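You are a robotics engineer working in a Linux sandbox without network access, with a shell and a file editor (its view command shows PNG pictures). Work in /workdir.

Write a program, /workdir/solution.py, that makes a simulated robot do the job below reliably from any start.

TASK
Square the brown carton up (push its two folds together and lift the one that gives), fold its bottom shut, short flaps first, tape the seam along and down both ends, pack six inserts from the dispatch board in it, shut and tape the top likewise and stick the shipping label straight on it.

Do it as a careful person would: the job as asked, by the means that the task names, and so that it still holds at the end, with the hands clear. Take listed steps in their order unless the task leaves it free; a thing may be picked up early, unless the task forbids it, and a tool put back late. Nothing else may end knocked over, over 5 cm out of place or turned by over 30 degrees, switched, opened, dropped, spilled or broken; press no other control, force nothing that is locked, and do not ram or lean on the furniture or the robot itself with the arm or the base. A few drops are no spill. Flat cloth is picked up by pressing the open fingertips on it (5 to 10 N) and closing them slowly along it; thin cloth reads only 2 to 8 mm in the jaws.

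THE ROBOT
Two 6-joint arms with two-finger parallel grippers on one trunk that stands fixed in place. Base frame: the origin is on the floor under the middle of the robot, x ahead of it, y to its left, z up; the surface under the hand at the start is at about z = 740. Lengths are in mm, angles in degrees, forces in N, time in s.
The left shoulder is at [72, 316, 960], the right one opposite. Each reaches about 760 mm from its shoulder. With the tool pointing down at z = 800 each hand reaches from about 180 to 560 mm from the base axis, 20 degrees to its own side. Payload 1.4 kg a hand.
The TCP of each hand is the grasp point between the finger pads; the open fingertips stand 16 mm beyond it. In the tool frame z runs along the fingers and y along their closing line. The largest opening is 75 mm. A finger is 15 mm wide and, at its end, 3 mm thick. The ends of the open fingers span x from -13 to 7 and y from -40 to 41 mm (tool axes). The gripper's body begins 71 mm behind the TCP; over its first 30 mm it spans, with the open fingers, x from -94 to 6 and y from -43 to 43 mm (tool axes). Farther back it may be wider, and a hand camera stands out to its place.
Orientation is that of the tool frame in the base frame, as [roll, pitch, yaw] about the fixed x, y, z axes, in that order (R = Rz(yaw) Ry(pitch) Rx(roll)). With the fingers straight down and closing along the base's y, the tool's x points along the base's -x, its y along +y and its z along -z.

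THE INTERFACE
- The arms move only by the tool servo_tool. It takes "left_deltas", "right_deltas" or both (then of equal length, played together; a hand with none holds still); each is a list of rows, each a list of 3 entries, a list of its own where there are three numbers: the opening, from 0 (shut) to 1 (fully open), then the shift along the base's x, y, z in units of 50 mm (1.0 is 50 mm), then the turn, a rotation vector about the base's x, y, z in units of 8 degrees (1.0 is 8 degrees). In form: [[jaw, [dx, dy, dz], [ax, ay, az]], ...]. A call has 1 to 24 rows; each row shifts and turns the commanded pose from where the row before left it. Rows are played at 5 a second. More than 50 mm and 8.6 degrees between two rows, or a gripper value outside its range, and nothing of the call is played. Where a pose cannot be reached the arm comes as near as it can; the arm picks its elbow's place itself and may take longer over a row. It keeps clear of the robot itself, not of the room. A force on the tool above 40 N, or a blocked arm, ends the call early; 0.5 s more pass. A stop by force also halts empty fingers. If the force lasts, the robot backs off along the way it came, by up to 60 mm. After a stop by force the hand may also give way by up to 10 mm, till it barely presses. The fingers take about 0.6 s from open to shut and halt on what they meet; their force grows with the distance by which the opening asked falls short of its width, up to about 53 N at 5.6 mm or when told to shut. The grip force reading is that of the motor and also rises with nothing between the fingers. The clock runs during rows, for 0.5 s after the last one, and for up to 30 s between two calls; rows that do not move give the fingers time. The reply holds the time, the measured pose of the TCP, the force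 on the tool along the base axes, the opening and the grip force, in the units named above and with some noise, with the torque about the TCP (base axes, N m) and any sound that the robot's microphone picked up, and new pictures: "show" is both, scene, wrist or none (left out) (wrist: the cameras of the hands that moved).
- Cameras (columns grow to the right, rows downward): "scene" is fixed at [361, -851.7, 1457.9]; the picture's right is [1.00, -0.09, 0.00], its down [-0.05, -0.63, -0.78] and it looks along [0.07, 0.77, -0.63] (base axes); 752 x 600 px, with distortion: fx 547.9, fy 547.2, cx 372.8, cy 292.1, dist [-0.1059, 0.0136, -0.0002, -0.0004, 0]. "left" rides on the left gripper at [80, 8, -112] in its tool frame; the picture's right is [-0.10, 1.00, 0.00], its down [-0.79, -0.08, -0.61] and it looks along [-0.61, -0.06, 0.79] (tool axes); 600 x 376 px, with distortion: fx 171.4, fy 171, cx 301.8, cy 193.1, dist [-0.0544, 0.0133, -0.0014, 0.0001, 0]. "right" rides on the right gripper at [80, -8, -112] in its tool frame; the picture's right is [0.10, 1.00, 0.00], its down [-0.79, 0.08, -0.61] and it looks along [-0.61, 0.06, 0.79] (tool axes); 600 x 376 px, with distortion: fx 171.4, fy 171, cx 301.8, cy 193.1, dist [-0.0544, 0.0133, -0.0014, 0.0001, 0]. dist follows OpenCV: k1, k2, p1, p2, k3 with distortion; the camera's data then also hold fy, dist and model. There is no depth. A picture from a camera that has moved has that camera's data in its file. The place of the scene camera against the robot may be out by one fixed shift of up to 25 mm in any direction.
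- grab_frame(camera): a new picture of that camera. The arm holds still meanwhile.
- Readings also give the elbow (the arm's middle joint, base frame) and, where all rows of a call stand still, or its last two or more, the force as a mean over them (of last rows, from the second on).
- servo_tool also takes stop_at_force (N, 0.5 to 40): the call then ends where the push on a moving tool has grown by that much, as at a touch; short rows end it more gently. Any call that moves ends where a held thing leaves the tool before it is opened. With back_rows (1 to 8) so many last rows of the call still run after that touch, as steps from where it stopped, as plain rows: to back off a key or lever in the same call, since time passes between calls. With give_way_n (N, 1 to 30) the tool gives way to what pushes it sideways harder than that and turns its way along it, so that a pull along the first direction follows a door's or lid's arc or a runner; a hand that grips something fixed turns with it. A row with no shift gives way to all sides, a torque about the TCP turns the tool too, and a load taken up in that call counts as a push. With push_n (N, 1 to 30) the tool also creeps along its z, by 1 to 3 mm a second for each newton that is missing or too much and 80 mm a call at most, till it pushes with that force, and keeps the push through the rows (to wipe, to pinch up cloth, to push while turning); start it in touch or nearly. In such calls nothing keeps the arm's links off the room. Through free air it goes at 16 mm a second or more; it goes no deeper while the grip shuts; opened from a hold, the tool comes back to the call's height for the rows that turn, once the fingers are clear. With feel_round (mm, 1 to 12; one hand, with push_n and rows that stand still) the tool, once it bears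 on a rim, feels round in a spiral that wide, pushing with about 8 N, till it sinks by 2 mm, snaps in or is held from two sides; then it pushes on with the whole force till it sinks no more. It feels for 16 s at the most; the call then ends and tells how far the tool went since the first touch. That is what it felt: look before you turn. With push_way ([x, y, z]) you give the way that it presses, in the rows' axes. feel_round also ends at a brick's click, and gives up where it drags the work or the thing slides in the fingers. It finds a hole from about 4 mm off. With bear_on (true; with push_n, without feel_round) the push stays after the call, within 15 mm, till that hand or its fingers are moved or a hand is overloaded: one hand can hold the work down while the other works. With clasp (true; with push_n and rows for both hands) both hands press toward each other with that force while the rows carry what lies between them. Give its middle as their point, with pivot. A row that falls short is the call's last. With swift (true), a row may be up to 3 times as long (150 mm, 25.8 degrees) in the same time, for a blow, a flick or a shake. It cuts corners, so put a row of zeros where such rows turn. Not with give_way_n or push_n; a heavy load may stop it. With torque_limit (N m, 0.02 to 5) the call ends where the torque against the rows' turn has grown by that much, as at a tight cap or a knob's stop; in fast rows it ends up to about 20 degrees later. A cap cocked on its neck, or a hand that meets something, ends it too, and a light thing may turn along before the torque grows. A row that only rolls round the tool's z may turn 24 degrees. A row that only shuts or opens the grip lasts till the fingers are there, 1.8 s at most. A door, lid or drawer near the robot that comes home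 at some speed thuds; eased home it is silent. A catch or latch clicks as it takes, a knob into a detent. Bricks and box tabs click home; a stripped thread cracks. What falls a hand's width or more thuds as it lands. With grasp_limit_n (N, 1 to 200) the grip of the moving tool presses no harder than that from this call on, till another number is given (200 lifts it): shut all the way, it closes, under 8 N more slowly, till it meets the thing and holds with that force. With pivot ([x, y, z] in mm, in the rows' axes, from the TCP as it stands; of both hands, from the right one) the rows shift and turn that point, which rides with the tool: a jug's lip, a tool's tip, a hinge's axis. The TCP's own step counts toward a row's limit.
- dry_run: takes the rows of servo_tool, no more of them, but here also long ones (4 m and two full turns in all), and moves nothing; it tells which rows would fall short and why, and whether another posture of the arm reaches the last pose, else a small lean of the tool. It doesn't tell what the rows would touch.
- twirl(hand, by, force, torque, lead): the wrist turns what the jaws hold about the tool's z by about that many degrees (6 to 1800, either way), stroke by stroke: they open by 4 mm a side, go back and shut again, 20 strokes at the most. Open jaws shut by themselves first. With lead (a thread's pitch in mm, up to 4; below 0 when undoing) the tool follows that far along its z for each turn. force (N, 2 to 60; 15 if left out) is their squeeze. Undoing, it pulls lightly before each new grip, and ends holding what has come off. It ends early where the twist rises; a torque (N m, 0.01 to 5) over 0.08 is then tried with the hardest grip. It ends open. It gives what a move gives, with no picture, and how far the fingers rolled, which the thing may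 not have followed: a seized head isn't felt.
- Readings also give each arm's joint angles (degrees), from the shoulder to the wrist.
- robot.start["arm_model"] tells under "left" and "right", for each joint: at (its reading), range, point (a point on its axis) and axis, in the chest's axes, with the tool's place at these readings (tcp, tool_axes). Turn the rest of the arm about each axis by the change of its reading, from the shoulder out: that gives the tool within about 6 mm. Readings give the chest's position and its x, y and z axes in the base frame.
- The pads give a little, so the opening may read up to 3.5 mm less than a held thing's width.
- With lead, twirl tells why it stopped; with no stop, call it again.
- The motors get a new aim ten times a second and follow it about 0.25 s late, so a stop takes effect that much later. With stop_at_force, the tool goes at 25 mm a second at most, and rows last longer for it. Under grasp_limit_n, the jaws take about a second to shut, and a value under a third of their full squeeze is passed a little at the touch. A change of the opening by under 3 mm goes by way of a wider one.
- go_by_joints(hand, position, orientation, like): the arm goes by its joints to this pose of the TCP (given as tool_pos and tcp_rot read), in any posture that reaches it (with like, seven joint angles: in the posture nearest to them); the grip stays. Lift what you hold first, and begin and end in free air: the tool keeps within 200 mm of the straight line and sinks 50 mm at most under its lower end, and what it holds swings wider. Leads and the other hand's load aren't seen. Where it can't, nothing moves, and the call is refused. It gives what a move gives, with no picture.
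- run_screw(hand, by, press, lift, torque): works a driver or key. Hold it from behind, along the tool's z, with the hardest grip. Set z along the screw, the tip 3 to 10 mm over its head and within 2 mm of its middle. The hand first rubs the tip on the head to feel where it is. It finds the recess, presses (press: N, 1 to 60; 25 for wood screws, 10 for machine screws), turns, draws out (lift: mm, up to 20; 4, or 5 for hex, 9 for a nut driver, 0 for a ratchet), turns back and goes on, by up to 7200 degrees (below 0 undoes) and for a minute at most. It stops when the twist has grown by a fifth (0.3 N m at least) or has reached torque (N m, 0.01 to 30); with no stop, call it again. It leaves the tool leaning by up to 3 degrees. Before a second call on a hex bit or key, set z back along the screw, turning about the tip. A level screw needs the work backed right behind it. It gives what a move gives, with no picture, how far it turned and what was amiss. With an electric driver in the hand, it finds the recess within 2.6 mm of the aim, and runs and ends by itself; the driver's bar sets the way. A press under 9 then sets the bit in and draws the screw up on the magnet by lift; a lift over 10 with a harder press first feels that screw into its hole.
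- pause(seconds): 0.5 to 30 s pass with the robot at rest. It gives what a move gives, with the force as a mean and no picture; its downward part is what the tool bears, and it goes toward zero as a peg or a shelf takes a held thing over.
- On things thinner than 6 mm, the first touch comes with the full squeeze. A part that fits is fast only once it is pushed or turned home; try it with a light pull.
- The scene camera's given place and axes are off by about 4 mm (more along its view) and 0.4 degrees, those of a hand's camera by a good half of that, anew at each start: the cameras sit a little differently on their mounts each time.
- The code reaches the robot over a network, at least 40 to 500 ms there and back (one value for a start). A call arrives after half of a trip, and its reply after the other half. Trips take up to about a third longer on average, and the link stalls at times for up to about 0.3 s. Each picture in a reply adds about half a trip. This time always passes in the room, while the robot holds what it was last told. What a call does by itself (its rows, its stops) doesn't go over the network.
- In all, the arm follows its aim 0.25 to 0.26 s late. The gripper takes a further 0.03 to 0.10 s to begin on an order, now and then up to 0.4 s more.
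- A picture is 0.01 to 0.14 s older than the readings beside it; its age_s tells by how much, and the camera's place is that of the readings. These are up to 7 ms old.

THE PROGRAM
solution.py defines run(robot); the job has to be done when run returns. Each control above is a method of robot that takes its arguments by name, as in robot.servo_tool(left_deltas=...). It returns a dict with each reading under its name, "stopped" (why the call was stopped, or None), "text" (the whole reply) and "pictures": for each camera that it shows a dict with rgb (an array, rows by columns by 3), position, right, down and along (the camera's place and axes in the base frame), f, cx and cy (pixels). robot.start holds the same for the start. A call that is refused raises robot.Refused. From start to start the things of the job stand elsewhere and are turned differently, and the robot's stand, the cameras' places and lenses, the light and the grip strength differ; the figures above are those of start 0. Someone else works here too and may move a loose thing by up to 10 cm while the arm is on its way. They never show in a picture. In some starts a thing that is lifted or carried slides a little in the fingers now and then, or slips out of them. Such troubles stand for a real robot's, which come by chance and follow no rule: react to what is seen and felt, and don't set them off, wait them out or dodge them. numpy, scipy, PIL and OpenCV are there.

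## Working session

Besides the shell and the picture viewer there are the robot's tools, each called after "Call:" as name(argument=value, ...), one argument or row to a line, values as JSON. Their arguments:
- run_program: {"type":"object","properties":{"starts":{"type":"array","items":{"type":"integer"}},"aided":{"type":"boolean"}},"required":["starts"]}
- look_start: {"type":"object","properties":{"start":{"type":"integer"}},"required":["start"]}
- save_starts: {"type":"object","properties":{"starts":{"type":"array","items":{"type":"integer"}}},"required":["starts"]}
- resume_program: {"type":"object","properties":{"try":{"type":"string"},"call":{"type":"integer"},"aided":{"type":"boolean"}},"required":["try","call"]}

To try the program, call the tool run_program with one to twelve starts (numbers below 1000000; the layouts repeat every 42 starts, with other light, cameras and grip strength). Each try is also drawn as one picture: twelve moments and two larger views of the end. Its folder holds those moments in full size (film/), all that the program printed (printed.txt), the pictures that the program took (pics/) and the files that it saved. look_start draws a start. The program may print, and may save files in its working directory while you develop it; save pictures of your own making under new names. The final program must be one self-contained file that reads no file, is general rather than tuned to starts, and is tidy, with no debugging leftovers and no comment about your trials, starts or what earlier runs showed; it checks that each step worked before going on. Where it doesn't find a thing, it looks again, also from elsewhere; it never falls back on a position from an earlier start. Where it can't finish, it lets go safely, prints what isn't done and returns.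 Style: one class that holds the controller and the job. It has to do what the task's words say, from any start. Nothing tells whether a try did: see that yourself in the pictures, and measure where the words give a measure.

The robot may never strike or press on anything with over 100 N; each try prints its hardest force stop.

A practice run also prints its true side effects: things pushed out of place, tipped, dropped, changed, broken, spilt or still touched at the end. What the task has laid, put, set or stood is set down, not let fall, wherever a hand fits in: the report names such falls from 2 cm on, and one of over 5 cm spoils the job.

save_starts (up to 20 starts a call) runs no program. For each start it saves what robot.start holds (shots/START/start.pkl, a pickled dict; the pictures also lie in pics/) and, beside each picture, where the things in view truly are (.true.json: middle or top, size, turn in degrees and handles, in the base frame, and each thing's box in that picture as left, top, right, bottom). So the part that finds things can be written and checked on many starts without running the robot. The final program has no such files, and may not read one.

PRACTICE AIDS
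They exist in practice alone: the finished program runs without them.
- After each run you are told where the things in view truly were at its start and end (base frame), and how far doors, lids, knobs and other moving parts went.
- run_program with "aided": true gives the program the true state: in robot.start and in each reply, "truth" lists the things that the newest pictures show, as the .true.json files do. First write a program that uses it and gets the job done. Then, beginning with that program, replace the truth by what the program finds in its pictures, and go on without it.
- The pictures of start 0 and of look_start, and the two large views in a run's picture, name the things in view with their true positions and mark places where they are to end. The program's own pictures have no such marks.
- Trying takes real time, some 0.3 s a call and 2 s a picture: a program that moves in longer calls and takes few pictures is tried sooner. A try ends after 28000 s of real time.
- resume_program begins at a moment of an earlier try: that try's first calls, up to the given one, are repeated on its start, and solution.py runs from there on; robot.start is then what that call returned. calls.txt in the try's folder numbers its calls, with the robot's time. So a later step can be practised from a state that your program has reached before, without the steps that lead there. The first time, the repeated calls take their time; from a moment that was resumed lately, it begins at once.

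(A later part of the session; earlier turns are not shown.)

```bash
cd /workdir && cat dev/src/00_head.py dev/src/20_arm.py
```

```text
"""Squares up, tapes, packs, shuts and labels a carton with two soft arms.

Lengths are in mm, angles in degrees and forces in N. A pose is a 4 x 4 matrix in the base
frame. A hand is LEFT or RIGHT, which is also the sign of y on its side.
"""
import contextlib
import itertools
import re

import cv2
import numpy as np
from scipy.sparse.csgraph import dijkstra
from scipy.spatial.transform import Rotation

LEFT, RIGHT = HANDS = (1, -1)
NAME = {LEFT: "left", RIGHT: "right"}
X, Y, Z = np.eye(3)

# The arms: link lengths, joint ranges, and how the soft joints behave.
SHOULDER, UPPER_ARM, FOREARM, WRIST_LINK, ELBOW_BEND = 20.0, 264.0, 252.2, 74.1, 13.77
WRIST = np.array([-44.0, 0, -166.2])
LOW = np.array([-147.0, -87, 21, -87, 4, -117])
HIGH = np.array([172.0, 117, 174, 87, 176, 117])
STIFFNESS = np.array([80.0, 80, 80, 10, 10, 10])  # N m per radian
FRICTION = np.array([0.35, 0.95, 0.95, 0.9, 1.05, 0.9])  # how far a joint trails its aim
FLEX = np.array([0.1, 0.03, 0.04, 0.08, 0.11, 0.12])  # unread yield per degree of that trail

# Points of the shut fingers' end, and balls (x, y, z, radius) that cover the hand.
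TIP, HEEL, TOE = np.array([[-3.0, 0, 16], [-13, 0, 16], [7, 0, 16]])
FINGER = np.array([(-8, 1, 12, 4), (2, 1, 12, 4), (-13, 2, 0, 6), (0, 2, 0, 6), (-22, 3, -16, 8),
                   (-3, 5, -16, 9), (-38, 5, -34, 10), (-6, 8, -35, 12), (-72, 6, -58, 11),
                   (-42, 9, -55, 14), (-8, 12, -57, 15)], float)
PALM = np.array([(x, y, -86, 21) for x in (-76, -44, -12) for y in (-25, 25)]
                + [(-44, 0, -120, 35), (-44, 0, -160, 38), (-44, 0, -195, 32), (15, 0, -115, 11),
                   (38, 0, -115, 11), (60, 0, -115, 12), (86, 0, -119, 24)], float)

TABLE = 740.0
BOARD_TOP = 748.0
LABEL_TOP = 823.0
GUN_HEIGHT = 777.0
# The tape gun in its own frame: roller, weight, centre of gravity, and balls that cover it.
ROLLER, GUN_WEIGHT, GUN_BALANCE = np.array([141.0, -50, 0]), 3.5, np.array([20.0, 0, 0])
GUN_BALLS = np.array([(x, -18.5, 0, 19) for x in (-138, -105, -30)] + [(105, -25, 0, 25), (141, -50, -12, 14), (141, -50, 12, 14)]
                     + [(36 + x, 8 + y, 0, 27) for x, y in ((31, 0), (15, 27), (-15, 27), (-31, 0), (-15, -27), (15, -27))])
ON_TOP, ON_WALL = 65.3, 136.3  # the roller's middle from the carton's, as it rolls on these
ASIDES = (-5, -13, 3, -9, 10, -20)  # offsets of the roller from the seam, tried in turn until the tape takes
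FLAT = 2.2  # the angle between the walls of the flat carton
FLAP, FLAP_NOTCH = 86.0, (1.0, 3.0)
# How the carton can rest: its turn from standing, and its middle's height with square and sheared walls.
POSTURES = {"lying": (-90 * X, 3.7, 85), "on flaps": (0 * X, 137, 0), "on end": (90 * Y, 3.7, 120),
            "upright": (0 * X, 53, 0)}
INSERT_HEIGHT, INSERT_WEIGHT = 34.0, 0.5
INSERT_BALLS = np.array([(x, y, 17, 21) for x in (-8, 8) for y in (-20, 20)])
INSERTS = [f"insert {number}" for number in range(1, 7)]
SURE = 0.4  # the share of its edges that shows a thing to be there


class CartonJob:
    """The controller of both arms, what it knows of the bench, and the job's steps."""

    def __init__(self, robot):
        self.robot = robot
        self.reading = robot.start
        self.random = np.random.default_rng(0)
        self.offset = {h: np.zeros(6) for h in HANDS}  # true less read joint angles
        self.mount = {h: nominal_mount(h) for h in HANDS}
        self.point = {h: TIP for h in HANDS}  # the point of the tool that works
        self.load = {h: None for h in HANDS}  # weight, its place and the balls of a held thing
        self.held, self.taken = {}, {}  # the frame of a held thing in the tool's, and its name
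        self.jaw = {h: min(1.0, self.reading[NAME[h] + "_opening"] / 75) for h in HANDS}
        self.things = {"table": [box(pose(), (150, -1000, 600), (1200, 1000, TABLE))]}
        self.keep_off(0)
        self.failures = 0  # how often the present step has gone wrong
        self.known = {}  # the values of each thing's shape
        self.posture = "lying"
        self.rivals = []  # other postures and values that the last move may have left the carton in
        self.home = None  # where the tape gun belongs
        self.packed = []
        self.insert_hold = self.label_hold = None  # the chosen ways to hold these
        self.rips = 0  # how often tape was heard to come off the roll
        self.command, self.goal, self.force, self.way, self.trim = {}, {}, {}, {}, {}
        self.start_from_readings()

    # ---------------------------------------------------------------- driving the arms

    def call(self, name, **arguments):
        reply = getattr(self.robot, name)(**arguments)
        self.reading = {**self.reading, **reply}
        self.rips += "rip" in reply["text"].partition("heard:")[2].partition("\n")[0]
        return reply

    def read_pose(self, hand):
        angles = self.reading[NAME[hand] + "_tcp_rot"]
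        return pose(Rotation.from_euler("xyz", angles, degrees=True).as_matrix(),
                    self.reading[NAME[hand] + "_tool_pos"])

    def joints(self, hand, read=None):
        """The true joint angles, as well as they are known."""
        read = solve(hand, self.read_pose(hand) if read is None else read)
        return read + self.offset[hand] + FLEX * (read - solve(hand, self.command[hand]))

    def tool(self, hand):
        return forward(hand, self.joints(hand))

    def wanted(self, hand):
        return forward(hand, self.goal[hand])

    def error(self, hand):
        """From the working point to where it should be."""
        return put(self.wanted(hand), self.point[hand]) - put(self.tool(hand), self.point[hand])

    def opening(self, hand):
        return self.reading[NAME[hand] + "_opening"]

    def start_from_readings(self):
        """The robot holds its measured poses at the start and after a stop."""
        for hand in HANDS:
            self.command[hand] = self.read_pose(hand)
            self.goal[hand] = self.joints(hand)
            self.force[hand], self.way[hand], self.trim[hand] = np.zeros(3), np.zeros(6), np.zeros(6)

    def recover(self):
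        """After rows that were not played, makes the measured poses the commanded ones."""
        self.start_from_readings()
        for hand, tool in self.command.items():
            with contextlib.suppress(self.robot.Refused):
                self.call("go_by_joints", hand=NAME[hand], position=tool[:3, 3].tolist(),
                          orientation=Rotation.from_matrix(tool[:3, :3]).as_euler("xyz", degrees=True).tolist())

    def send(self, aims, jaws, again=0):
        """Plays rows of motor angles and jaw openings, split as the robot needs them.

        Hands that are meant to press may take up their work again so many times after a stop.
        """
        rows, sources, count = {h: [] for h in aims}, [], len(next(iter(aims.values())))
        for i in range(count):
            ends = {h: forward(h, np.clip(aims[h][i], LOW, HIGH)) for h in aims}
            steps = {h: twist(self.command[h], ends[h]) for h in aims}
            parts = 1 + int(max(max(np.linalg.norm(d) / 49, np.linalg.norm(r) / 8.5)
                                for d, r in steps.values()))
            sources += parts * [i]
            for hand, (d, r) in steps.items():
                self.command[hand], self.jaw[hand] = ends[hand], float(jaws[hand][i])
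                rows[hand] += parts * [[self.jaw[hand], (d / 50 / parts).tolist(),
                                        (r / 8 / parts).tolist()]]
        for first in range(0, len(sources), 24):
            self.call("servo_tool", **{NAME[h] + "_deltas": rows[h][first:first + 24] for h in rows})
            row = re.search(r"row (\d+).*(blocked|limit)", self.reading["stopped"] or "")
            if row and again:
                rest = range(sources[min(first + int(row[1]), len(sources)) - 1], count)
                aims = {h: [aims[h][i] if h in aims else solve(h, self.command[h]) for i in rest] for h in HANDS}
                self.command = {h: self.read_pose(h) for h in HANDS}
                return self.send(aims, {h: [self.jaw[h]] * len(rest) for h in HANDS}, again - 1)
            if self.reading["stopped"]:
                self.start_from_readings()
                raise RuntimeError(f"the arm was stopped: {self.reading['stopped']}")
            if "approached as far as" in self.reading["text"]:
                self.recover()
                self.keep_off(self.caution + 10)
                raise RuntimeError("the arm fell short of its way")

    def follow(self, paths, forces=None, jaws=None, rest=True):
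        """Follows rows of true joint angles, leading them for friction, weight and force."""
        aims, openings = {}, {}
        for hand, path in paths.items():
            force = (forces or {}).get(hand, np.zeros((len(path), 3)))
            aim = path - self.offset[hand] + self.trim[hand]
            aim += lean_for(hand, path, self.point[hand], force)
            if self.load[hand]:
                aim += lean_for(hand, path, self.load[hand][1], self.load[hand][0] * Z)
            lead = []
            for joints in path:
                self.way[hand] = np.clip(self.way[hand] + 4 * (joints - self.goal[hand]), -1, 1)
                self.goal[hand] = joints
                lead.append(FRICTION * self.way[hand])
            self.force[hand] = force[-1]
            aims[hand] = aim + lead
            if rest:
                aims[hand] = np.vstack([aims[hand], aims[hand][-1], aim[-1] + 0.5 * lead[-1]])
            jaw = (jaws or {}).get(hand, self.jaw[hand])
            openings[hand] = np.interp(range(len(aims[hand])), (-1, len(path) - 1),
                                       (self.jaw[hand], jaw))
        self.send(aims, openings, 2 * any(np.any(force) for force in (forces or {}).values()))

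    def move(self, poses, forces=None, jaws=None, step=25, rest=True):
        """Moves the hands together in straight lines through their poses.

        Each hand exerts its force (one, or one for each pose) with its working point.
        """
        poses = {h: np.reshape(p, (-1, 4, 4)) for h, p in poses.items()}
        keys = {h: np.concatenate([[self.wanted(h)], poses[h]]) for h in poses}
        loads = {h: np.vstack([self.force[h], np.broadcast_to(
            (forces or {}).get(h, 0.0), (len(poses[h]), 3))]) for h in poses}
        paths, pushes = {h: [] for h in poses}, {h: [] for h in poses}
        for i in range(len(next(iter(poses.values())))):
            rows = 1 + int(max(max(
                np.linalg.norm(np.diff(put(keys[h][i:i + 2], self.point[h]), axis=0)) / step,
                np.linalg.norm(twist(*keys[h][i:i + 2])[1]) / min(6.5, step / 3),
                np.linalg.norm(loads[h][i + 1] - loads[h][i]) / 2.5) for h in poses))
            share = np.arange(1, rows + 1) / rows
            for h in poses:
                paths[h].extend(solve(h, blend(*keys[h][i:i + 2], share, self.point[h])))
                pushes[h].extend(loads[h][i] + share[:, None] * (loads[h][i + 1] - loads[h][i]))
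        for hand in poses:
            if self.slack(hand, np.array(paths[hand])).min() < -4:
                raise RuntimeError(f"the {NAME[hand]} hand cannot reach its work")
        self.follow({h: np.array(paths[h]) for h in poses},
                    {h: np.array(pushes[h]) for h in poses}, jaws, rest)

    def settle(self, *hands, within=2.5):
        """In free air: works the remaining error of the joints off."""
        for _ in range(3):
            hands = [h for h in hands if np.linalg.norm(self.error(h)) > within]
            if not hands:
                return
            for hand in hands:
                miss = self.goal[hand] - self.joints(hand)
                short = miss * self.way[hand] > 0
                self.trim[hand] = np.clip(self.trim[hand] + np.where(
                    short | (abs(miss) > FRICTION), 0.8 * miss, 0), -4, 4)
                self.way[hand] = np.where(abs(miss) > 0.2, np.sign(miss), 0)
            self.follow({h: self.goal[h][None] for h in hands})

    def track(self, ways, axes, force, most, free=(1, 1, 1)):
        """Follows rows of poses and learns the force that this takes, along the free ones of these axes."""
        learnt = {h: np.array(force, float) for h in ways}
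        for i in range(len(next(iter(ways.values())))):
            self.move({h: ways[h][i] for h in ways},
                      {h: rotate(axes[h][i], learnt[h]) for h in ways}, step=14, rest=False)
            if max(np.linalg.norm(self.error(hand)) for hand in ways) > 45:
                self.goal.update({hand: self.joints(hand) for hand in ways})
                raise RuntimeError("the hand cannot follow its way")
            for hand in ways:
                arm, along = (hand, self.goal[hand], self.point[hand]), axes[hand][i, :3, :3].T
                give = lean_for(*arm, along) @ jacobian(*arm) @ along.T + np.eye(3)
                learnt[hand] += 0.7 * np.linalg.solve(give, along @ self.error(hand) * free) * free
                learnt[hand] *= np.where(free, most / max(most, np.linalg.norm(learnt[hand] * free)), 1)

    def grip(self, hand, jaw):
        """Sets the jaws and waits for them."""
        self.send({hand: np.tile(solve(hand, self.command[hand]), (3, 1))}, {hand: [jaw] * 3})

    # ---------------------------------------------------------------- keeping clear

    def keep_off(self, caution):
        """Sets how much extra room the arms leave to the trunk and to each other."""
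        self.caution = caution
        self.things["robot"] = [box(pose(), (-100, -400, 812), (168 + caution, 400, 895 + caution))]

    def slack(self, hand, joints):
        """Degrees left to the nearest end of a joint's range."""
        read = joints - self.offset[hand]
        return np.minimum(read - LOW, HIGH - read).min(-1)

    def balls(self, hand, joints, jaw=None, fingers=0, laden=True):
        """Centres and radii of the balls that cover an arm, less so many from each finger's end."""
        tool, (shoulder, elbow, crook, end, motor) = chain(hand, joints)
        finger = FINGER[fingers:] + [0, 37.5 * (self.jaw[hand] if jaw is None else jaw), 0, 0]
        held = self.load[hand][2] if self.load[hand] and laden else np.zeros((0, 4))
        local = np.vstack([finger, finger * [1, -1, 1, 1], PALM, held])
        links = [shoulder + t * (elbow - shoulder) for t in (0.4, 0.7, 1)]
        links += [crook + t * (end - crook) for t in (0.2, 0.4, 0.6, 0.8, 1)] + [motor]
        centres = local[:, :3] @ np.swapaxes(tool[..., :3, :3], -1, -2) + tool[..., None, :3, 3]
        return (np.concatenate([centres, np.stack(links, -2)], -2),
                np.r_[local[:, 3], 45, 50, 64, 52, 40, 36, 36, 42, 40])

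    def room(self, hand, joints, jaw=None, fingers=0, ignore=(), parts=()):
        """Distance between an arm and these boxes, or else the things on the bench."""
        centres, radii = self.balls(hand, joints, jaw, fingers, laden=not fingers)
        parts = parts or [part for name, boxes in self.things.items() if name not in ignore for part in boxes]
        return np.min([(box_distance(centres, part) - radii).min(-1) for part in parts], 0)

    def apart(self, hand, joints, others):
        """Distance between an arm and the other one."""
        (a, ra), (b, rb) = self.balls(hand, joints), self.balls(-hand, others)
        squares = (dot(a, a)[..., None] + dot(b, b)[..., None, :]
                   - 2 * a @ np.swapaxes(b, -1, -2))
        return (np.sqrt(np.maximum(squares, 0)) - ra[:, None] - rb).min((-1, -2)) - self.caution / 2

    def clearance(self, hand, joints):
        return np.minimum(self.room(hand, joints), self.apart(hand, joints, self.goal[-hand]) - 10)

    def route(self, hand, target, margin):
        """Corners of a free way in joint space to the target, or None."""
        lever = np.array([8.0, 7, 6, 4.5, 4, 3])
        ends = np.array([self.goal[hand], target])
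        tight = self.clearance(hand, ends) - 2

        def free(a, b):
            path = np.linspace(a, b, 3 + int(np.linalg.norm((b - a) * lever) / 18))
            away = np.linalg.norm((path[:, None] - ends) * lever, axis=-1)
            return (self.clearance(hand, path) > np.minimum(margin, (tight + 0.1 * away).min(1))).all()

        if free(*ends):
            return ends
        spread = self.random.uniform(0.1, 1, (600, 1)) * [35, 30, 35, 45, 40, 45]
        nodes = self.random.normal(
            ends[0] + self.random.uniform(-0.3, 1.3, (600, 1)).clip(0, 1) * (ends[1] - ends[0]), spread)
        nodes = nodes[(self.slack(hand, nodes) > 2) & (self.clearance(hand, nodes) > margin + 5)]
        nodes = np.vstack([ends, nodes[:160]])
        cost = np.linalg.norm((nodes[:, None] - nodes) * lever, axis=-1) + 80
        proven = set()
        for _ in range(700):
            before = dijkstra(cost, indices=1, return_predecessors=True)[1]
            way = [0]
            while way[-1] > 1 or len(way) == 1:
                way.append(before[way[-1]])
            if way[-1] < 0:
                break
            for a, b in itertools.pairwise(way):
                if (a, b) not in proven and not free(nodes[a], nodes[b]):
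                    cost[a, b] = cost[b, a] = np.inf
                    break
                proven.add((a, b))
            else:
                return nodes[way]
        return None

    def travel(self, hand, target, jaw=None):
        """Goes to a pose by a way that touches nothing."""
        joints = solve(hand, target)
        if self.slack(hand, joints) < -2:
            raise RuntimeError(f"the {NAME[hand]} hand cannot reach its work")
        for margin in (30, 18, 10):
            corners = self.route(hand, joints, margin)
            if corners is not None:
                break
        else:
            raise RuntimeError(f"the {NAME[hand]} hand finds no free way")
        path, pace = [], 0.65 if self.load[hand] or margin < 20 else 1
        for a, b in itertools.pairwise(corners):
            tools = forward(hand, np.linspace(a, b, 11))
            d, r = (10 * np.linalg.norm(v, axis=1).max() for v in twist(tools[:-1], tools[1:]))
            share = np.linspace(0, 1, 3 + int(max(d / 38, r / 7) / pace))[1:, None]
            path.extend(a + (b - a) * (share - 0.06 * sin(360 * share)))
        self.trim[hand] *= 0.5
        self.follow({hand: np.array(path)}, jaws=None if jaw is None else {hand: jaw})

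    def approach(self, ways, jaws=None):
        """Brings hands to the first poses of their ways. A hand that would be in the way is parked."""
        for turn_number, (hand, way) in enumerate(ways.items()):
            joints = solve(hand, way[:1] if -hand in ways else way)
            if not turn_number and self.apart(hand, joints, self.goal[-hand]).min() < 35:
                self.park(-hand)
            self.travel(hand, way[0], None if self.load[hand] else (jaws or {}).get(hand, 0))
        self.settle(*ways)

    def rating(self, hand, ways, jaw=None, fingers=0, ignore=()):
        """Rates ways (rows of poses) by reach and room: 1 is ample, 0 is none."""
        joints = solve(hand, ways)
        reach = self.slack(hand, joints).min(-1) / 15
        rating = np.minimum(reach, 1) + 0.02 * np.minimum(reach, 3)
        good = reach > -0.2
        room = self.room(hand, joints[good], jaw, fingers, ignore).min(-1) / 20
        rating[good] += np.minimum(room - np.minimum(reach[good], 1), 0)
        return rating

    def touching(self, hand, ways, jaw, row):
        """Rates ways on which the fingertips move the carton, which they meet in this row."""
        return np.minimum(self.rating(hand, ways, jaw, ignore=("carton",)),
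                          self.rating(hand, ways[:, row:row + 1], jaw, fingers=4) + 0.5)

    def best(self, rating, *choices):
        """The best rating among the combinations of the choices, and its combination.

        First choices are liked. After a failure, chance has a say.
        """
        options = np.array(list(itertools.product(*choices)), float)
        ratings = np.concatenate([rating(*part.T[..., None])
                                  for part in np.array_split(options, 1 + len(options) // 200)])
        unusual = (abs(options - options[0]) / (np.ptp(options, axis=0) + 1e-9)).sum(1)
        best = np.argmax(ratings - 0.15 * unusual + 0.1 * min(self.failures, 2) * self.random.random(len(options)))
        return ratings[best], options[best]

    def choose(self, what, rating, *choices):
        rating, option = self.best(rating, *choices)
        print("   choose", what, option, round(rating, 2))  # DEBUG
        if rating < -0.15:
            raise RuntimeError(f"there is no reach or room to {what}")
        return option
```

```bash
cd /workdir && cat dev/src/10_geo.py dev/src/15_shapes.py dev/src/50_square.py
```

```text
def unit(v):
    v = np.asarray(v, float)
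    return v / (np.linalg.norm(v, axis=-1, keepdims=True) + 1e-12)


def stack(*parts):
    return np.stack(np.broadcast_arrays(*parts), -1).astype(float)


def dot(a, b):
    return (a * b).sum(-1)


def sin(angle):
    return np.sin(np.radians(angle))


def cos(angle):
    return np.cos(np.radians(angle))


def heading(v):
    return np.degrees(np.arctan2(v[..., 1], v[..., 0]))


def wrap(angle, period=360):
    return (angle + period / 2) % period - period / 2


def pose(axes=np.eye(3), place=(0, 0, 0)):
    out = np.zeros(np.broadcast_shapes(np.shape(axes)[:-2], np.shape(place)[:-1]) + (4, 4))
    out[..., :3, :3], out[..., :3, 3], out[..., 3, 3] = axes, place, 1
    return out


def shift(x=0, y=0, z=0):
    return pose(place=stack(x, y, z))


def turn(axis, angle=1.0):
    """The pose turned by the rotation vector axis * angle."""
    vector = np.asarray(axis, float) * np.asarray(angle, float)[..., None]
    axes = Rotation.from_rotvec(vector.reshape(-1, 3), degrees=True).as_matrix()
    return pose(axes.reshape(vector.shape + (3,)))


def aligned(z, x):
    """The pose with this z axis, and its x axis as near to x as can be."""
    z = unit(z)
    y = unit(np.cross(z, x))
    return pose(stack(np.cross(y, z), y, z))


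def put(frame, points):
    return rotate(frame, points) + frame[..., :3, 3]


def rotate(frame, vectors):
    return (frame[..., :3, :3] @ np.asarray(vectors, float)[..., None])[..., 0]


def placed(frame, point, place):
    """The frame, shifted so that this point of it comes to the place."""
    return pose(place=place - put(frame, point)) @ frame


def inverse(frame):
    return np.linalg.inv(frame)


def twist(a, b):
    """Shift and rotation vector that lead from pose a to pose b."""
    axes = b[..., :3, :3] @ np.swapaxes(a[..., :3, :3], -1, -2)
    vector = Rotation.from_matrix(axes.reshape(-1, 3, 3)).as_rotvec(degrees=True)
    return b[..., :3, 3] - a[..., :3, 3], vector.reshape(axes.shape[:-1])


def blend(a, b, share, pivot=(0, 0, 0)):
    share = np.asarray(share, float)
    place = put(a, pivot) + share[..., None] * (put(b, pivot) - put(a, pivot))
    return placed(turn(twist(a, b)[1], share) @ a, pivot, place)


def box_distance(points, box):
    """Signed distance from a box, which is its frame and its half sizes."""
    frame, half = box
    over = np.abs((points - frame[:3, 3]) @ frame[:3, :3]) - half
    return np.linalg.norm(np.maximum(over, 0), axis=-1) + np.minimum(over.max(-1), 0)


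def box(frame, low, high):
    return frame @ pose(place=np.add(low, high) / 2), np.subtract(high, low) / 2


def chain(hand, joints):
    """The tool's pose, and the places of shoulder, elbow, forearm's crook and end, and wrist motor."""
    base, lift, elbow, pitch, swing, roll = np.moveaxis(np.asarray(joints, float), -1, 0)
    out = stack(cos(base), -hand * sin(base), 0)
    across = np.cross(Z, out)

    def along(rise):
        return cos(rise)[..., None] * out + sin(rise)[..., None] * Z

    a = np.array([60, 300 * hand, 960]) + SHOULDER * out
    b = a + UPPER_ARM * along(90 - lift)
    c = b + FOREARM * along(90 - lift - elbow + ELBOW_BEND)
    link, under = along(90 - lift - elbow - pitch), along(-lift - elbow - pitch)
    z = sin(swing)[..., None] * link - hand * cos(swing)[..., None] * across
    x = cos(roll)[..., None] * under - hand * sin(roll)[..., None] * np.cross(z, under)
    wrist = c + WRIST_LINK * link
    return placed(aligned(z, x), WRIST, wrist), (a, b, c - 245 * along(90 - lift - elbow), c, wrist - 66 * under)


def nominal_mount(hand):
    return shift(79.6, 8 * hand, -112.3) @ aligned((-0.6093, -0.0595 * hand, 0.7907),
                                                   (-0.0975 * hand, 0.9952, 0))


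def forward(hand, joints):
    return chain(hand, joints)[0]


def solve(hand, tool):
    """Joint angles for a pose. Beyond the arm's length the elbow's angle leaves its range."""
    wrist = put(tool, WRIST) - [60, 300 * hand, 960]
    out = unit(wrist * [1, 1, 0])
    across = np.cross(Z, out)
    x, z = tool[..., :3, 0], tool[..., :3, 2]
    link = unit(z - across * dot(z, across)[..., None])
    end = wrist - WRIST_LINK * link - SHOULDER * out
    span = np.linalg.norm(end, axis=-1)
    bend = (span ** 2 - UPPER_ARM ** 2 - FOREARM ** 2) / (2 * UPPER_ARM * FOREARM)
    bend = np.degrees(np.arccos(np.clip(bend, -1, 1)))
    rise = heading(stack(dot(end, out), end[..., 2])) + heading(
        stack(UPPER_ARM + FOREARM * cos(bend), FOREARM * sin(bend)))
    elbow = bend + ELBOW_BEND - np.maximum(span - UPPER_ARM - FOREARM, 0) / 3
    pitch = wrap(rise - bend - ELBOW_BEND - heading(stack(dot(link, out), link[..., 2])))
    swing = heading(stack(-hand * dot(z, across), dot(z, link)))
    under = np.cross(across, link)
    roll = heading(stack(dot(under, x), -hand * dot(np.cross(under, x), z)))
    return stack(-hand * heading(out), 90 - rise, elbow, pitch, swing, roll)


def eased(hand, tool, pivot=TIP):
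    """The pose, leant outward about a point of the tool as far as the wrist's range calls for."""
    for _ in range(6):
        joints = solve(hand, tool)
        axis = stack(-hand * sin(joints[..., 0]), -cos(joints[..., 0]), 0)
        lean = 0.6 * np.maximum(np.maximum(joints[..., 3] - 76, 2 * (38 - joints[..., 2])).clip(None, 20), 0)
        tool = placed(turn(axis, lean) @ tool, pivot, put(tool, pivot))
    return tool


def jacobian(hand, joints, point):
    """Shift of a point of the tool per degree of each joint, a row for each."""
    joints = np.asarray(joints)[..., None, :]
    return (put(forward(hand, joints + 0.01 * np.eye(6)), point)
            - put(forward(hand, joints), point)) / 0.01


def lean_for(hand, joints, point, force):
    """How far the joints' aims must lead for this point of the tool to exert the force."""
    torque = dot(jacobian(hand, joints, point), np.asarray(force, float)[..., None, :])
    return np.degrees(np.degrees(torque) / 1000 / STIFFNESS) * (1 + FLEX)


# The things of the job, each as a list of boxes. Values start with x, y and yaw, and may come in rows.

def level(values, height=0.0):
    values = np.asarray(values, float)
    return shift(values[..., 0], values[..., 1], height) @ turn(Z, values[..., 2])


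def block(length, width, low, high):
    return lambda values: [box(level(values), (-length / 2, -width / 2, low), (length / 2, width / 2, high))]


def leaflet_shape(values):
    return [box(level(values, TABLE + 2) @ turn(Y, -60), (0, -210, -1), (297, 210, 1))]


def gun_parts(frame):
    """Handle, roll, hub and roller."""
    return [box(frame, (-153.5, -29.5, -16), (-33, -7.5, 16)), box(frame, (-19, -47, -24), (91, 63, 24)),
            box(frame, (-2, -30, 24), (74, 46, 25)), box(frame, (128.5, -62.5, -25), (153.5, -37.5, 25))]


def gun_shape(values):
    return gun_parts(level(values, GUN_HEIGHT))


def carton_frame(values, posture):
    """The carton's middle, with x along its long walls and z toward the end that is worked on."""
    tip, rise, side = POSTURES[posture]
    return level(values, TABLE + rise + side * sin(np.asarray(values)[..., 3])) @ turn(tip)


def carton_parts(values, posture):
    """Walls, flaps of the worked end and flaps of the other end, each in the order +y, +x, -y, -x.

    The values go on with the angle between the walls and the eight flaps' angles.
    """
    values = np.asarray(values, float)
    frame, skew = carton_frame(values, posture), values[..., 3]
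    long_wall = shift(85 * cos(skew), 85 * sin(skew) + 2)
    short_wall = shift(120) @ turn(Z, skew - 180) @ shift(0, 2)
    walls = [(frame @ turn(Z, about) @ wall, half) for about in (0, 180)
             for wall, half in ((long_wall, np.array([120, 1.8, 51])), (short_wall, np.array([85, 1.8, 47])))]
    flaps = [box(wall @ turn(Y, 180 * end) @ shift(z=half[2]) @ turn(X, values[..., 4 + 4 * end + i]),
                 (FLAP_NOTCH[i % 2] - half[0], -1.8, 0), (half[0] - FLAP_NOTCH[i % 2], 1.8, FLAP))
             for end in (0, 1) for i, (wall, half) in enumerate(walls)]
    return walls + flaps


def balance(parts):
    """The centre of gravity of boxes of one material."""
    return np.average([frame[:3, 3] for frame, _ in parts], 0, [half.prod() for _, half in parts])


SHAPES = {"table edge": block(1, 1000, TABLE - 2, TABLE), "leaflet": leaflet_shape,
          "taping board": block(270, 330, TABLE, BOARD_TOP), "gun": gun_shape,
          "label": block(76, 114, LABEL_TOP - 1, LABEL_TOP),
          "dispatch board": block(180, 320, TABLE, BOARD_TOP)}


def sideways(hand, lean, pitch):
    """A hand that points ahead and down by pitch, leans out to its side and has its camera outermost."""
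    return turn(Y, pitch) @ aligned(stack(cos(lean), -hand * sin(lean), 0), hand * Y)


def outline(half):
    """Short strokes along a box's edges, as their two ends. A square box stands for a drum."""
    if half[0] == half[1]:
        angles = np.arange(0, 360, 400 / half[0])[:, None] + np.degrees([[[0]], [[1 / half[0]]]])
        return stack(half[0] * cos(angles), half[0] * sin(angles), [-half[2], half[2]]).reshape(2, -1, 3)
    strokes = []
    for axis, a, b in itertools.product(range(3), (-1, 1), (-1, 1)):
        along = np.linspace(-half[axis], half[axis], 2 + int(half[axis] / 5))[1:-1] + [[0], [1]]
        strokes.append(np.roll(stack(along, a * half[axis - 2], b * half[axis - 1]), axis, -1))
    return np.concatenate(strokes, 1)


def hidden(points, eye, parts):
    """Which points lie behind any of these boxes."""
    out = np.zeros(len(points), bool)
    for frame, half in parts:
        half = np.maximum(half * ([0.8, 0.8, 1] if half[0] == half[1] else 1) - 0.7, 0.01)
        start = (points - frame[:3, 3]) @ frame[:3, :3]
        way = (eye - points) @ frame[:3, :3] + 1e-9
        a, b = (-half - start) / way, (half - start) / way
        out |= np.minimum(a, b).max(1).clip(0) < np.maximum(a, b).min(1).clip(None, 1)
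    return out

    # ---------------------------------------------------------------- squaring up

    def look_at_carton(self, skew=5, flaps=(3, 3, 3, 3), place=30):
        return self.look("carton", np.r_[place, place, place / 3, skew, flaps, np.zeros(4)])

    def expect(self, place=None, skew=None, flaps=None):
        """Notes what a step should have made of the carton."""
        values = self.known["carton"].copy()
        for where, new in ((slice(0, 3), place), (3, skew), (slice(4, 8), flaps)):
            if new is not None:
                values[where] = new
        self.note("carton", values)

    def gap(self, places, length, width):
        """Distance from the other things of a rectangle on the table, for rows of x, y and yaw."""
        rim = outline(np.array([length / 2, width / 2, 1]))[0]
        rim = rim[rim[:, 2] > 0][::2] * [1, 1, 0]
        points = put(level(places)[..., None, :, :], np.vstack([rim + 745 * Z, rim + 780 * Z]))
        return np.min([box_distance(points, part).min(-1) for name, parts in self.things.items()
                       if name not in ("table", "table edge", "robot", "carton") for part in parts], 0)

    def on_table(self, places):
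        """How far places lie beyond the table's near edge."""
        return put(inverse(level(self.known["table edge"])), np.asarray(places) * [1, 1, 0])[..., 0]

    def slide(self, place):
        """Slides the flat carton with two fingertips pressed on it."""
        path, ways = level(np.linspace(self.known["carton"][:3], place, 7)), {}
        for hand in HANDS:
            def way(along, lean, pitch):
                return placed(sideways(hand, lean, pitch), HEEL, put(
                    path[np.r_[0, 0:7, 6]], stack(hand * along, 0, TABLE + 12 + np.r_[45, np.zeros(7), 45])))
            ways[hand] = way(*self.choose("slide the carton", lambda *o: self.rating(
                hand, way(*o), 0, ignore=("table", "carton")), (115, 80), (25, 40, 10), (85, 70, 55, 40, 28)))
        self.approach(ways)
        self.move({h: ways[h][1] for h in HANDS}, step=12)
        self.track({h: ways[h][np.r_[1:8, 7, 7]] for h in HANDS}, dict.fromkeys(HANDS, level(np.zeros((9, 3)))),
                   -4 * Z, 7, free=(1, 1, 0))
        self.move({h: ways[h][7:] for h in HANDS})
        self.expect(place)

    def shove(self):
        """Brings the flat carton to where its folds are easy to get at. Tells whether it had to."""
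        start = self.known["carton"][:3]
        places = start + self.random.uniform(-1, 1, (900, 3)) ** 3 * [110, 90, 25]
        places[:450, 2] += 90 - start[2]
        places[0] = start
        gaps = self.gap(places, 414, 274)
        worth = (np.minimum(gaps / 22, 1) - abs(places[:, 2] - 90) / 50 - abs(places[:, 1] + 40) / 700
                 - np.maximum(abs(places[:, 0] - 420) - 30, 0) / 200
                 - np.maximum(125 - self.on_table(places), 0) / 40)
        for i in np.argsort(-worth):
            if worth[i] < worth[0] + 0.25:
                return False
            path = np.linspace(start, places[i], 7)
            if self.gap(path, 414, 274).min() > min(gaps[0] - 1, 8):
                break
        print("   shove", start, path[-1], gaps[0], gaps[i])  # DEBUG
        self.slide(path[-1])
        return True

    def floor_frame(self):
        """The frame on the floor under the middle of the wall that the lying carton rests on."""
        return level(self.known["carton"]) @ shift(85 * cos(self.known["carton"][3]))

    @staticmethod
    def fingers_at(hand, floor, along, across, height, lean, pitch, jaw=0):
        """Fingers that lean out along the lying carton, the outer one's end at this place."""
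        tool = floor @ turn(X, pitch) @ aligned(stack(-hand * sin(lean), 0, -cos(lean)), Y)
        return placed(tool, TIP + stack(0, 37.5 * hand * jaw, 0),
                      put(floor, stack(along, across, height + 10 * abs(sin(pitch)))))

    def lift_fold(self, attempt):
        """Pushes the folds together, lifts the right one until the walls are past square, and lets it back.

        The left fingertip bears on the table, so that it does not run away with the carton if the right one slips.
        """
        floor, flat = self.floor_frame(), self.known["carton"][3] < 12
        rest = FLAT if flat else self.known["carton"][3]
        inward, slide, pitches = floor[:3, 0], 105 * (rest < 20), (0, -10, -20, -30, -40, 10)
        skews = np.maximum(rest, [0, 0, 0, 8 + 3 * (attempt % 2), 16, 28, 40, 52, 65, 78, 90, 103, 116])

        def stop(out, across, lean, pitch):
            step = np.arange(7)
            return self.fingers_at(LEFT, floor, 123 + out * (step < 2) - slide * (step > 3) + 40 * (step > 5), across,
                                   TABLE + np.array([70, 1, 0, 10, 10, 2, 40]), np.where(step < 5, lean, 55), pitch)

        def lift(out, across, lean, pitch):
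            step = np.arange(len(skews))
            return self.fingers_at(RIGHT, floor, -123 - 170 * cos(skews) - out * (step < 2), across,
                                   TABLE - np.interp(skews, (28, 90), (6, 14)) + 170 * sin(skews) + 70 * (step == 0),
                                   lean + (15 - lean) * np.interp(skews, (16, 52), (0, 1)), pitch)

        clear = {"jaw": 0, "ignore": ("table", "carton")}
        left = stop(*self.choose("stop the fold", lambda *o: self.rating(LEFT, stop(*o), **clear),
                                 (14, 9), (0, 15, -15, 30, -30), (26, 18), pitches))
        right = lift(*self.choose("lift the fold", lambda *o: self.rating(RIGHT, lift(*o), **clear),
                                  (14, 9), (0, 15, -15, 30, -30), (-15, -8, 0), pitches))
        joints = solve(RIGHT, right[3])
        lag = twist(right[3], forward(RIGHT, joints + lean_for(RIGHT, joints, TIP, inward)))
        most = min(21 + min(attempt, 3), 136 / np.linalg.norm(lag[0]), 28.5 / np.linalg.norm(lag[1])) - self.failures
        push = np.interp(skews, (12, 16, 28, 52, 78), (most, 14, 7, 5, 3.5))[:, None]
        stay = -np.minimum(push, 7 + push / 4) * inward - (1 + push / 2) * Z
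        push = push * inward + np.interp(skews, (52, 90), (0.6, -3))[:, None] * Z
        print("   most", round(most, 1))  # DEBUG

        def press(held, steps):
            self.move({LEFT: left[[held] * len(steps)], RIGHT: right[steps]}, {LEFT: stay[steps], RIGHT: push[steps]}, step=8)

        def span():
            return np.linalg.norm(put(self.tool(LEFT), TIP) - put(self.tool(RIGHT), TIP))

        self.approach({LEFT: left, RIGHT: right})
        self.move({LEFT: left[1], RIGHT: right[1]}, step=12)
        self.move({LEFT: left[[2, 2]], RIGHT: right[[2, 2]]},
                  {h: np.outer((0, -6 * h), inward) - np.outer((1, 1.5), Z) for h in HANDS}, step=4)
        wide = span()
        self.move({LEFT: left[2], RIGHT: right[3]}, {LEFT: -7 * Z - 6 * inward, RIGHT: 0.6 * Z + 6 * inward}, step=8)
        self.rivals = [("lying", np.r_[put(floor, (-85 * cos(skew), 0, 0))[:2], self.known["carton"][2], skew, np.zeros(8)])
                       for skew in (28, 55, 15, 42, 70)]
        print("   span", round(wide), round(span()))  # DEBUG
        if not flat or wide - span() < 16:
            press(2, [3])
            press(2, [4, 5, 6])
        print("   span", round(wide), round(span()))  # DEBUG
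        if flat and not (11 < wide - span() < 48 and self.tool(RIGHT)[2, 3] > TABLE + 75):
            self.move({LEFT: left[[2, 2, 1, 0]], RIGHT: right[[4, 2, 1, 0]]},
                      {h: np.outer((3, 2, 0, 0), -h * inward) for h in HANDS}, step=12)
            return
        press(2, [7, 8, 9, 10])
        self.move({LEFT: left[3]}, {LEFT: -3.5 * inward}, step=10, rest=False)
        right = eased(RIGHT, pose(place=-slide * inward) @ right)
        self.move({LEFT: left[4], RIGHT: right[10]}, {LEFT: -4 * inward, RIGHT: 2.5 * inward - Z}, step=10)
        press(5, [10, 11, 12])
        self.move({RIGHT: [*right[10:6:-1], eased(RIGHT, pose(place=30 * (Z - inward)) @ right[7])],
                   LEFT: left[[5, 5, 5, 5, 6]]}, {h: np.outer((2, 1, 0, 0, 0), -h * inward) for h in HANDS}, step=14)
        self.expect(np.r_[put(floor, (85 * cos(125) - slide * 0.75, 0, 0))[:2], self.known["carton"][2]], 55)

    def overbend(self):
        """Takes the upper right edge between the open fingers and leans the carton far over to the left.

        The left hand stops the lower edge until the pressure from above keeps it from sliding.
        """
        floor, rest = self.floor_frame(), self.known["carton"][3]
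        inward, pitches = floor[:3, 0], (0, -10, -20, -30, -40, 10)
        skews = np.r_[rest, rest, np.linspace(rest, 110, 5), 124, 138, 124, 110, 96, 96]
        out, up = np.array([[28, 28] + 10 * [0] + [25], [55, 5] + 9 * [0] + [5, 55]])
        push = (np.outer([0, 0, 1.5, 3, 3, 3, 1.5, 1, 1, 0.5, 0, 0, 0], inward)
                - np.outer([0, 0, 0, 1, 2, 4, 8, 8, 9, 6, 3, 0, 0], Z))

        def stop(lean, across, pitch):
            return self.fingers_at(LEFT, floor, 123 + np.array([25, 20, 0, 30, 75]), across,
                                   TABLE + np.array([50, 4, 1, 25, 90]), lean - np.array([0, 0, 0, 0, 15]), pitch)

        def astride(across, pitch):
            along = -123 - out - 170 * cos(skews) - 25 * np.tan(np.radians(np.maximum(skews, 60) - 90))
            return self.fingers_at(RIGHT, floor, along, across, TABLE - 21 + up + 170 * sin(skews), 30, pitch, 0.66)

        left = stop(*self.choose("stop the edge", lambda *o: self.rating(LEFT, stop(*o), 0, ignore=("table", "carton")),
                                 (55, 48, 40), (0, 15, -15, 30, -30), pitches))
        right = astride(*self.choose("bend the carton", lambda *o: self.rating(RIGHT, astride(*o), 0.66, ignore=("carton",)),
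                                     (0, 15, -15, 30), pitches))
        self.approach({LEFT: left, RIGHT: right}, {RIGHT: 0.66})
        self.move({LEFT: left[1:3], RIGHT: right[1:3]}, {LEFT: np.outer((0, -1), Z), RIGHT: push[1:3]}, step=10)
        self.move({LEFT: left[[2] * 4], RIGHT: right[3:7]}, {LEFT: -2 * Z - 3 * inward, RIGHT: push[3:7]}, step=8)
        self.move({LEFT: left[2:]}, step=20)
        self.move({RIGHT: right[7:9]}, {RIGHT: push[7:9]}, step=8)
        self.call("pause", seconds=4)
        self.move({RIGHT: right[9:]}, {RIGHT: push[9:]}, step=14)
        self.expect(np.r_[floor[:2, 3], self.known["carton"][2]], 88)

    def square_up(self):
        shoves = lifts = 0
        for _ in range(12):
            self.look_at_carton(skew=35 if self.known["carton"][3] > 12 else 7 * bool(self.rivals), flaps=np.zeros(4), place=45)
            skew = self.known["carton"][3]
            if skew > 84:
                return
            if skew > 40:
                self.overbend()
            elif skew < 12 and shoves < 2 and self.shove():
                shoves += 1
            else:
                self.lift_fold(lifts)
                shoves, lifts = 1, lifts + 1
        raise RuntimeError("the carton does not stay square")
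```

```bash
cd /workdir && cat dev/dv.py dev/whole dev/sm dev/f
```

```text
"""development wrapper: logging, checkpoints, truth"""
import os; os.environ["OMP_NUM_THREADS"]=os.environ["OPENBLAS_NUM_THREADS"]="1"
import re,sys,time,pickle,builtins,traceback
import job
from job import *
np.set_printoptions(precision=1,suppress=True,linewidth=170)
_f=None
def print(*a):
    global _f
    if _f is None: _f=open('log.txt','a') if '/runs/' in os.getcwd() else sys.stdout
    builtins.print(*a,file=_f,flush=True)
job.print=print
def slim(v): return {k:x for k,x in v.items() if k!='edges'}
class Fake:
    Refused=KeyError
    def __init__(s,n=0): s.start=pickle.load(open(f'/workdir/shots/{n}/start.pkl','rb')); s.job=None; s.rows=0; s.layout=pickle.load(open('/workdir/dev/layouts.pk','rb'))[n]
    def __getattr__(s,name):
        def f(**k):
            r=dict(s.start); j=s.job
            if name=='grab_frame': return {k:r[k] for k in('pictures','text','stopped')}
            s.rows+=max([len(v) for n,v in k.items() if n.endswith('deltas')]+[0]); r['t']=s.rows/5
            for h in HANDS:
                M=forward(h,j.goal[h]-j.offset[h]); r[NAME[h]+'_tool_pos']=M[:3,3]; r[NAME[h]+'_tcp_rot']=Rotation.from_matrix(M[:3,:3]).as_euler('xyz',degrees=True); r[NAME[h]+'_opening']=75*j.jaw[h]
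            return r
        return f
class Dev(CartonJob):
    def __init__(s,robot):
        s.n=0; s.truth={}; s.t0=time.time(); s.fake=isinstance(robot,Fake); s.fresh=set(); s.inserts_true=[]; s.gauge=np.eye(4); s.verbose=s.watch=False
        if s.fake: robot.job=s
        super().__init__(robot); s.heed(robot.start)
    def joints(s,h,read=None):
        return s.goal[h] if s.fake and h in s.goal else super().joints(h,read)
    def pick(s,hand,name,height,grasp,jaw,widths,*a,**k):
        s.width={hand:np.mean(widths)}; return super().pick(hand,name,height,grasp,jaw,widths,*a,**k)
    def opening(s,h):
        o=super().opening(h)
        return max(o,getattr(s,'width',{}).get(h,2)) if s.fake else o
    def seam(s,*a):
        C,r=super().seam(*a)
        if not s.fake and s.truth:
            t=s.true_roller(); 
            if t: print('     ',t)
        return C,(r if not s.fake else np.full(28,s.fake_tape>1) | (np.arange(28)<10*s.fake_tape))
    def roll(s,*a):
        r=super().roll(*a)
        if s.fake: s.fake_tape+=0.7; return 3
        return r
    def whiteness(s,*a):
        if s.fake: return s.jaw[RIGHT]
        w=super().whiteness(*a); print('   pale',round(w,2)); return w
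    def manage(s,what,step):
        def f():
            try: step()
            except Exception:
                print('FAIL',what,'>'.join(f'{f.name}:{f.lineno}' for f in traceback.extract_tb(sys.exc_info()[2])[1:6]),sys.exc_info()[1]); s.log('at'); s.scene(f'fail{s.n:04}'); raise
        s.save('s%02d'%s.step_no); s.step_no+=1
        return super().manage(what,f)
    def steps(s): return super().steps()[s.step_no:s.last_step]
    lags=(); step_no=0; last_step=None; last_fit=None
    def tape(s): s.fake_tape=0; super().tape()
    def heed(s,r):
        if r.get('truth'):
            s.fresh={t['name'] for t in r['truth']}
            for t in r['truth']:
                if t['name']!='insert': s.truth[t['name']]=t
            s.inserts_true=[t for t in r['truth'] if t['name']=='insert']
    def call(s,name,**k):
        r=super().call(name,**k); s.n+=1; s.heed(r)
        if s.lags and name=='servo_tool': print(f'    [{s.n}] lag',*[(NAME[h][0],[round(np.linalg.norm(x)) for x in twist(s.read_pose(h),s.command[h])],(solve(h,s.command[h])-solve(h,s.read_pose(h))).round(),round(np.linalg.norm(r[NAME[h]+'_ft_force']))) for h in HANDS if NAME[h]+'_deltas' in k and h in s.lags])
        elif r['stopped'] and not s.fake: print(f'    [{s.n}] lag',*[(NAME[h][0],[round(np.linalg.norm(x)) for x in twist(s.read_pose(h),s.command[h])],solve(h,s.read_pose(h)).round(),(solve(h,s.command[h])-solve(h,s.read_pose(h))).round(),len(k[NAME[h]+'_deltas'])) for h in HANDS if NAME[h]+'_deltas' in k])
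        x=[l for l in r['text'].split('\n') if l and not l.startswith(('t:','stops so far','left_','right_','chest','left joints','right joints','truth'))]
        if x and not s.fake and name!='grab_frame': print(f'  [{s.n}] !',str(x)[:300])
        return r
    def picture(s,h):
        v=super().picture(h); v['truth']=s.reading.get('truth'); v['n']=s.n; return v
    def check_label(s):
        if not s.fake: super().check_label()
    def tour(s):
        if not s.fake: return super().tour()
        for h in HANDS: s.goal[h]=np.array([-35.0,-15,115,45,90,0]); s.command[h]=forward(h,s.goal[h])
        s.call('pause')
    def calibrate(s,V):
        if not s.fake: super().calibrate(V); print('offsets',s.offset)
    def survey(s,V):
        if s.fake:
            o=s.robot.layout
            for k in('leaflet','taping board','gun','label','dispatch board'): s.note(k,o[k])
            s.note('table edge',o['table']); s.note('carton',np.r_[o['carton'],2.2,np.zeros(8)])
            for k,v in zip(INSERTS,o['inserts']): s.note(k,v)
            return
        super().survey(V)
        T={}; I={}
        for v in V:
            for t in v['truth'] or []:
                T[t['name']]=t
        ks=[(a,b) for a,b in(('dispatch board','dispatch board'),('taping board','taping board'),('shipping label','label'),('blue tape gun','gun')) if a in T]
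        if len(ks)>2:
            A=np.array([T[a]['centre'][:2] for a,b in ks]); B=np.array([s.known[b][:2] for a,b in ks]); a,b=A-A.mean(0),B-B.mean(0)
            s.gauge=placed(turn(Z,np.degrees(np.arctan2((a[:,0]*b[:,1]-a[:,1]*b[:,0]).sum(),(a*b).sum()))),np.r_[A.mean(0),0],np.r_[B.mean(0),0])
            print('gauge',s.gauge[:2,3],round(heading(s.gauge[:3,0]),2),'residual',(B-put(s.gauge,np.c_[A,0*A[:,0]])[:,:2]).ravel())
    def fit(s,shape,views,guess,spread,hiding=()):
        if s.fake: return np.array(guess,float),0.6
        s.last_fit=(views,guess,spread); return super().fit(shape,views,guess,spread,hiding)
    def look(s,name,spread,*a,**k):
        g=s.known[name].copy()
        try: return super().look(name,spread,*a,**k)
        finally:
            if not s.fake and s.last_fit:
                if name=='carton': s.angles()
                pickle.dump(dict(name=name,guess=g,spread=spread,posture=s.posture,views=[slim(v) for v in s.last_fit[0]],got=s.known[name],gauge=s.gauge,things=s.things),open(f'look{s.n:04}.pk','wb')); s.last_fit=None
    def move(s,poses,*a,**k):
        super().move(poses,*a,**k)
        if s.verbose: s.log(sys._getframe(1).f_code.co_name+':'+str(sys._getframe(1).f_lineno),list(poses))
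        if s.watch and not s.fake: s.scene(f'w{s.n:04}')
    def true_roller(s):
        g=s.truth.get('blue tape gun')
        if not s.load[RIGHT] or not g or 'blue tape gun' not in s.fresh or s.load[RIGHT][0]<1: return ''
        k=s.known['carton']; t=s.true_carton(); C=carton_frame(k,s.posture); read=put(inverse(C),put(s.tool(RIGHT),s.point[RIGHT])); want=put(inverse(C),put(s.wanted(RIGHT),s.point[RIGHT]))
        if t is not None: C=carton_frame(np.r_[t[:2],k[2]+wrap(t[3]-k[2],180),90],s.posture)
        C=inverse(C)@s.gauge; c=put(C,g['centre']); v=put(C,g['handles'][0])-c; a=np.arctan2(v[2],v[0])+np.arctan2(18.5,93)
        p=c+[-141*np.cos(a)+50*np.sin(a),-141*v[1]/93,-141*np.sin(a)-50*np.cos(a)]
        return f'want{want.round()} read{read.round()} true{p.round()} a{np.degrees(a):.0f} F{(s.force[RIGHT]@carton_frame(k,s.posture)[:3,:3]).round()} o{s.opening(RIGHT):.0f}'
    def save(s,name):
        if s.fake: return
        s.last_fit=None
        if 'views' in s.__dict__: s.views=[slim(v) for v in s.views]
        pickle.dump({k:v for k,v in s.__dict__.items() if k not in('robot',) and not callable(v)},open(name+'.pkl','wb')); print('== checkpoint',name,'call',s.n,'t',s.reading['t'],'real',round(time.time()-s.t0))
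    def load_(s,run,name):
        d=pickle.load(open(f'/workdir/runs/{run}/{name}.pkl','rb'))
        for k in('t0','reading','fake','verbose','watch'): d.pop(k,0)
        s.__dict__.update(d); s.keep_off(0)
    def log(s,tag,hs=HANDS):
        o=f'[{s.n}] {tag} t={s.reading["t"]:.0f}'
        for h in hs: o+=f' | {NAME[h][0]} p{put(s.tool(h),s.point[h])} e{s.error(h)} F{s.force[h]} o{s.opening(h):.0f}'+(f' q{s.goal[h].round()}' if s.fake else '')
        print(o)
    def scene(s,name=None):
        if s.fake: return
        from PIL import Image
        r=s.call('grab_frame',camera='scene')
        if name: Image.fromarray(r['pictures']['scene']['rgb']).save(name+'_scene.png')
        s.angles()
    def shot(s,name,*hs):
        from PIL import Image
        V=[s.picture(h) for h in hs]
        if s.fake: return V
        for h,v in zip(hs,V): Image.fromarray(v['rgb']).save(f'{name}_{NAME[h]}.png')
        pickle.dump(V,open(name+'.pk','wb')); return V
    def true_carton(s):
        t={k[13:]:v for k,v in s.truth.items() if k in s.fresh and k.startswith('brown carton')}
        for a,b in(('left wall','right wall'),('','back wall')):
            if a in t and b in t:
                l,r=put(s.gauge,np.array([t[a]['centre'],t[b]['centre']],float)); break
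        else: return None
        ax=rotate(s.gauge,np.array(t[b]['axis']))
        return np.r_[(l+r)/2,heading(l-r)+(0 if a else -90) if abs(l-r)[2]<60 else heading(ax)-90]
    def angles(s):
        o=' '.join(f"{k[13:].replace(' bottom flap','B').replace(' top flap','T').replace(' wall','W').replace('front','f').replace('back','b').replace('left','l').replace('right','r')}={v['now']:.0f}" for k,v in sorted(s.truth.items()) if 'now' in v and k in s.fresh and abs(v['now'])>1.5)
        c=s.truth.get('brown carton')
        if s.true_roller(): return print(f'[{s.n}]',s.true_roller(),s.true_carton(),' '.join(x for x in o.split() if x[:2] in('fT','bT','fB','bB') and float(x.split('=')[1])>20))
        print('      true',s.true_carton(),o,'tilt',c and 'brown carton' in s.fresh and c['tilt'])
def guarded(f):
    def run(robot):
        c=Dev(robot)
        try: f(c)
        except Exception:
            print(traceback.format_exc()[-700:]); c.log('died'); c.scene('died'); c.save('died')
    return run
cd /workdir; bash dev/build
{ echo 'import os; os.environ["OMP_NUM_THREADS"]=os.environ["OPENBLAS_NUM_THREADS"]="1"'; cat dev/job.py; grep -Ev '^(import job|from job import|job.print=|import os;)' dev/dv.py; echo 'cv2.setNumThreads(1)'; echo '@guarded'; echo 'def run(c): c.run()'; } > solution.py
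cd /workdir/runs; n=$(ls -d */ | tail -1 | cut -c1-3); for d in ${1:-$n}_start*; do echo "# $d: $(grep -c '^Done' $d/log.txt) done; t=$(grep checkpoint $d/log.txt | awk '{printf "%d ", $7}') real $(grep checkpoint $d/log.txt | tail -1 | awk '{print $9}')"; grep -E '^(FAIL|Not done|[A-Za-z]*Error)|label \[|rips|! .*(thud|stop|force|reach|left the|crack|slid)' $d/log.txt | grep -v "look label" | sed 's/  */ /g' | cut -c1-${2:-190} | uniq | head -${3:-12}; done
# start checkpoint lines width run
sed -n "/checkpoint $2/,\$p" /workdir/runs/${5:-065}_start$1/log.txt | sed 's/  */ /g; s/\[ /[/g; s/ \]/]/g; s/\. / /g; s/\.\]/]/g; s/; the commanded pose is now the measured one//; s/ 0 0 0 0\]/]/' | grep -Ev '^ *(File|self\.|~|\^|super|raise|return|Trying|in hand)' | awk '{ if ($0 ~ /heard: (rip|snap|snap, rip).\]$/) {gsub(/.*heard: |.\]/,""); printf " %s", $0} else printf "\n%s", substr($0,1,'${4:-165}') }' | head -$3; echo
```

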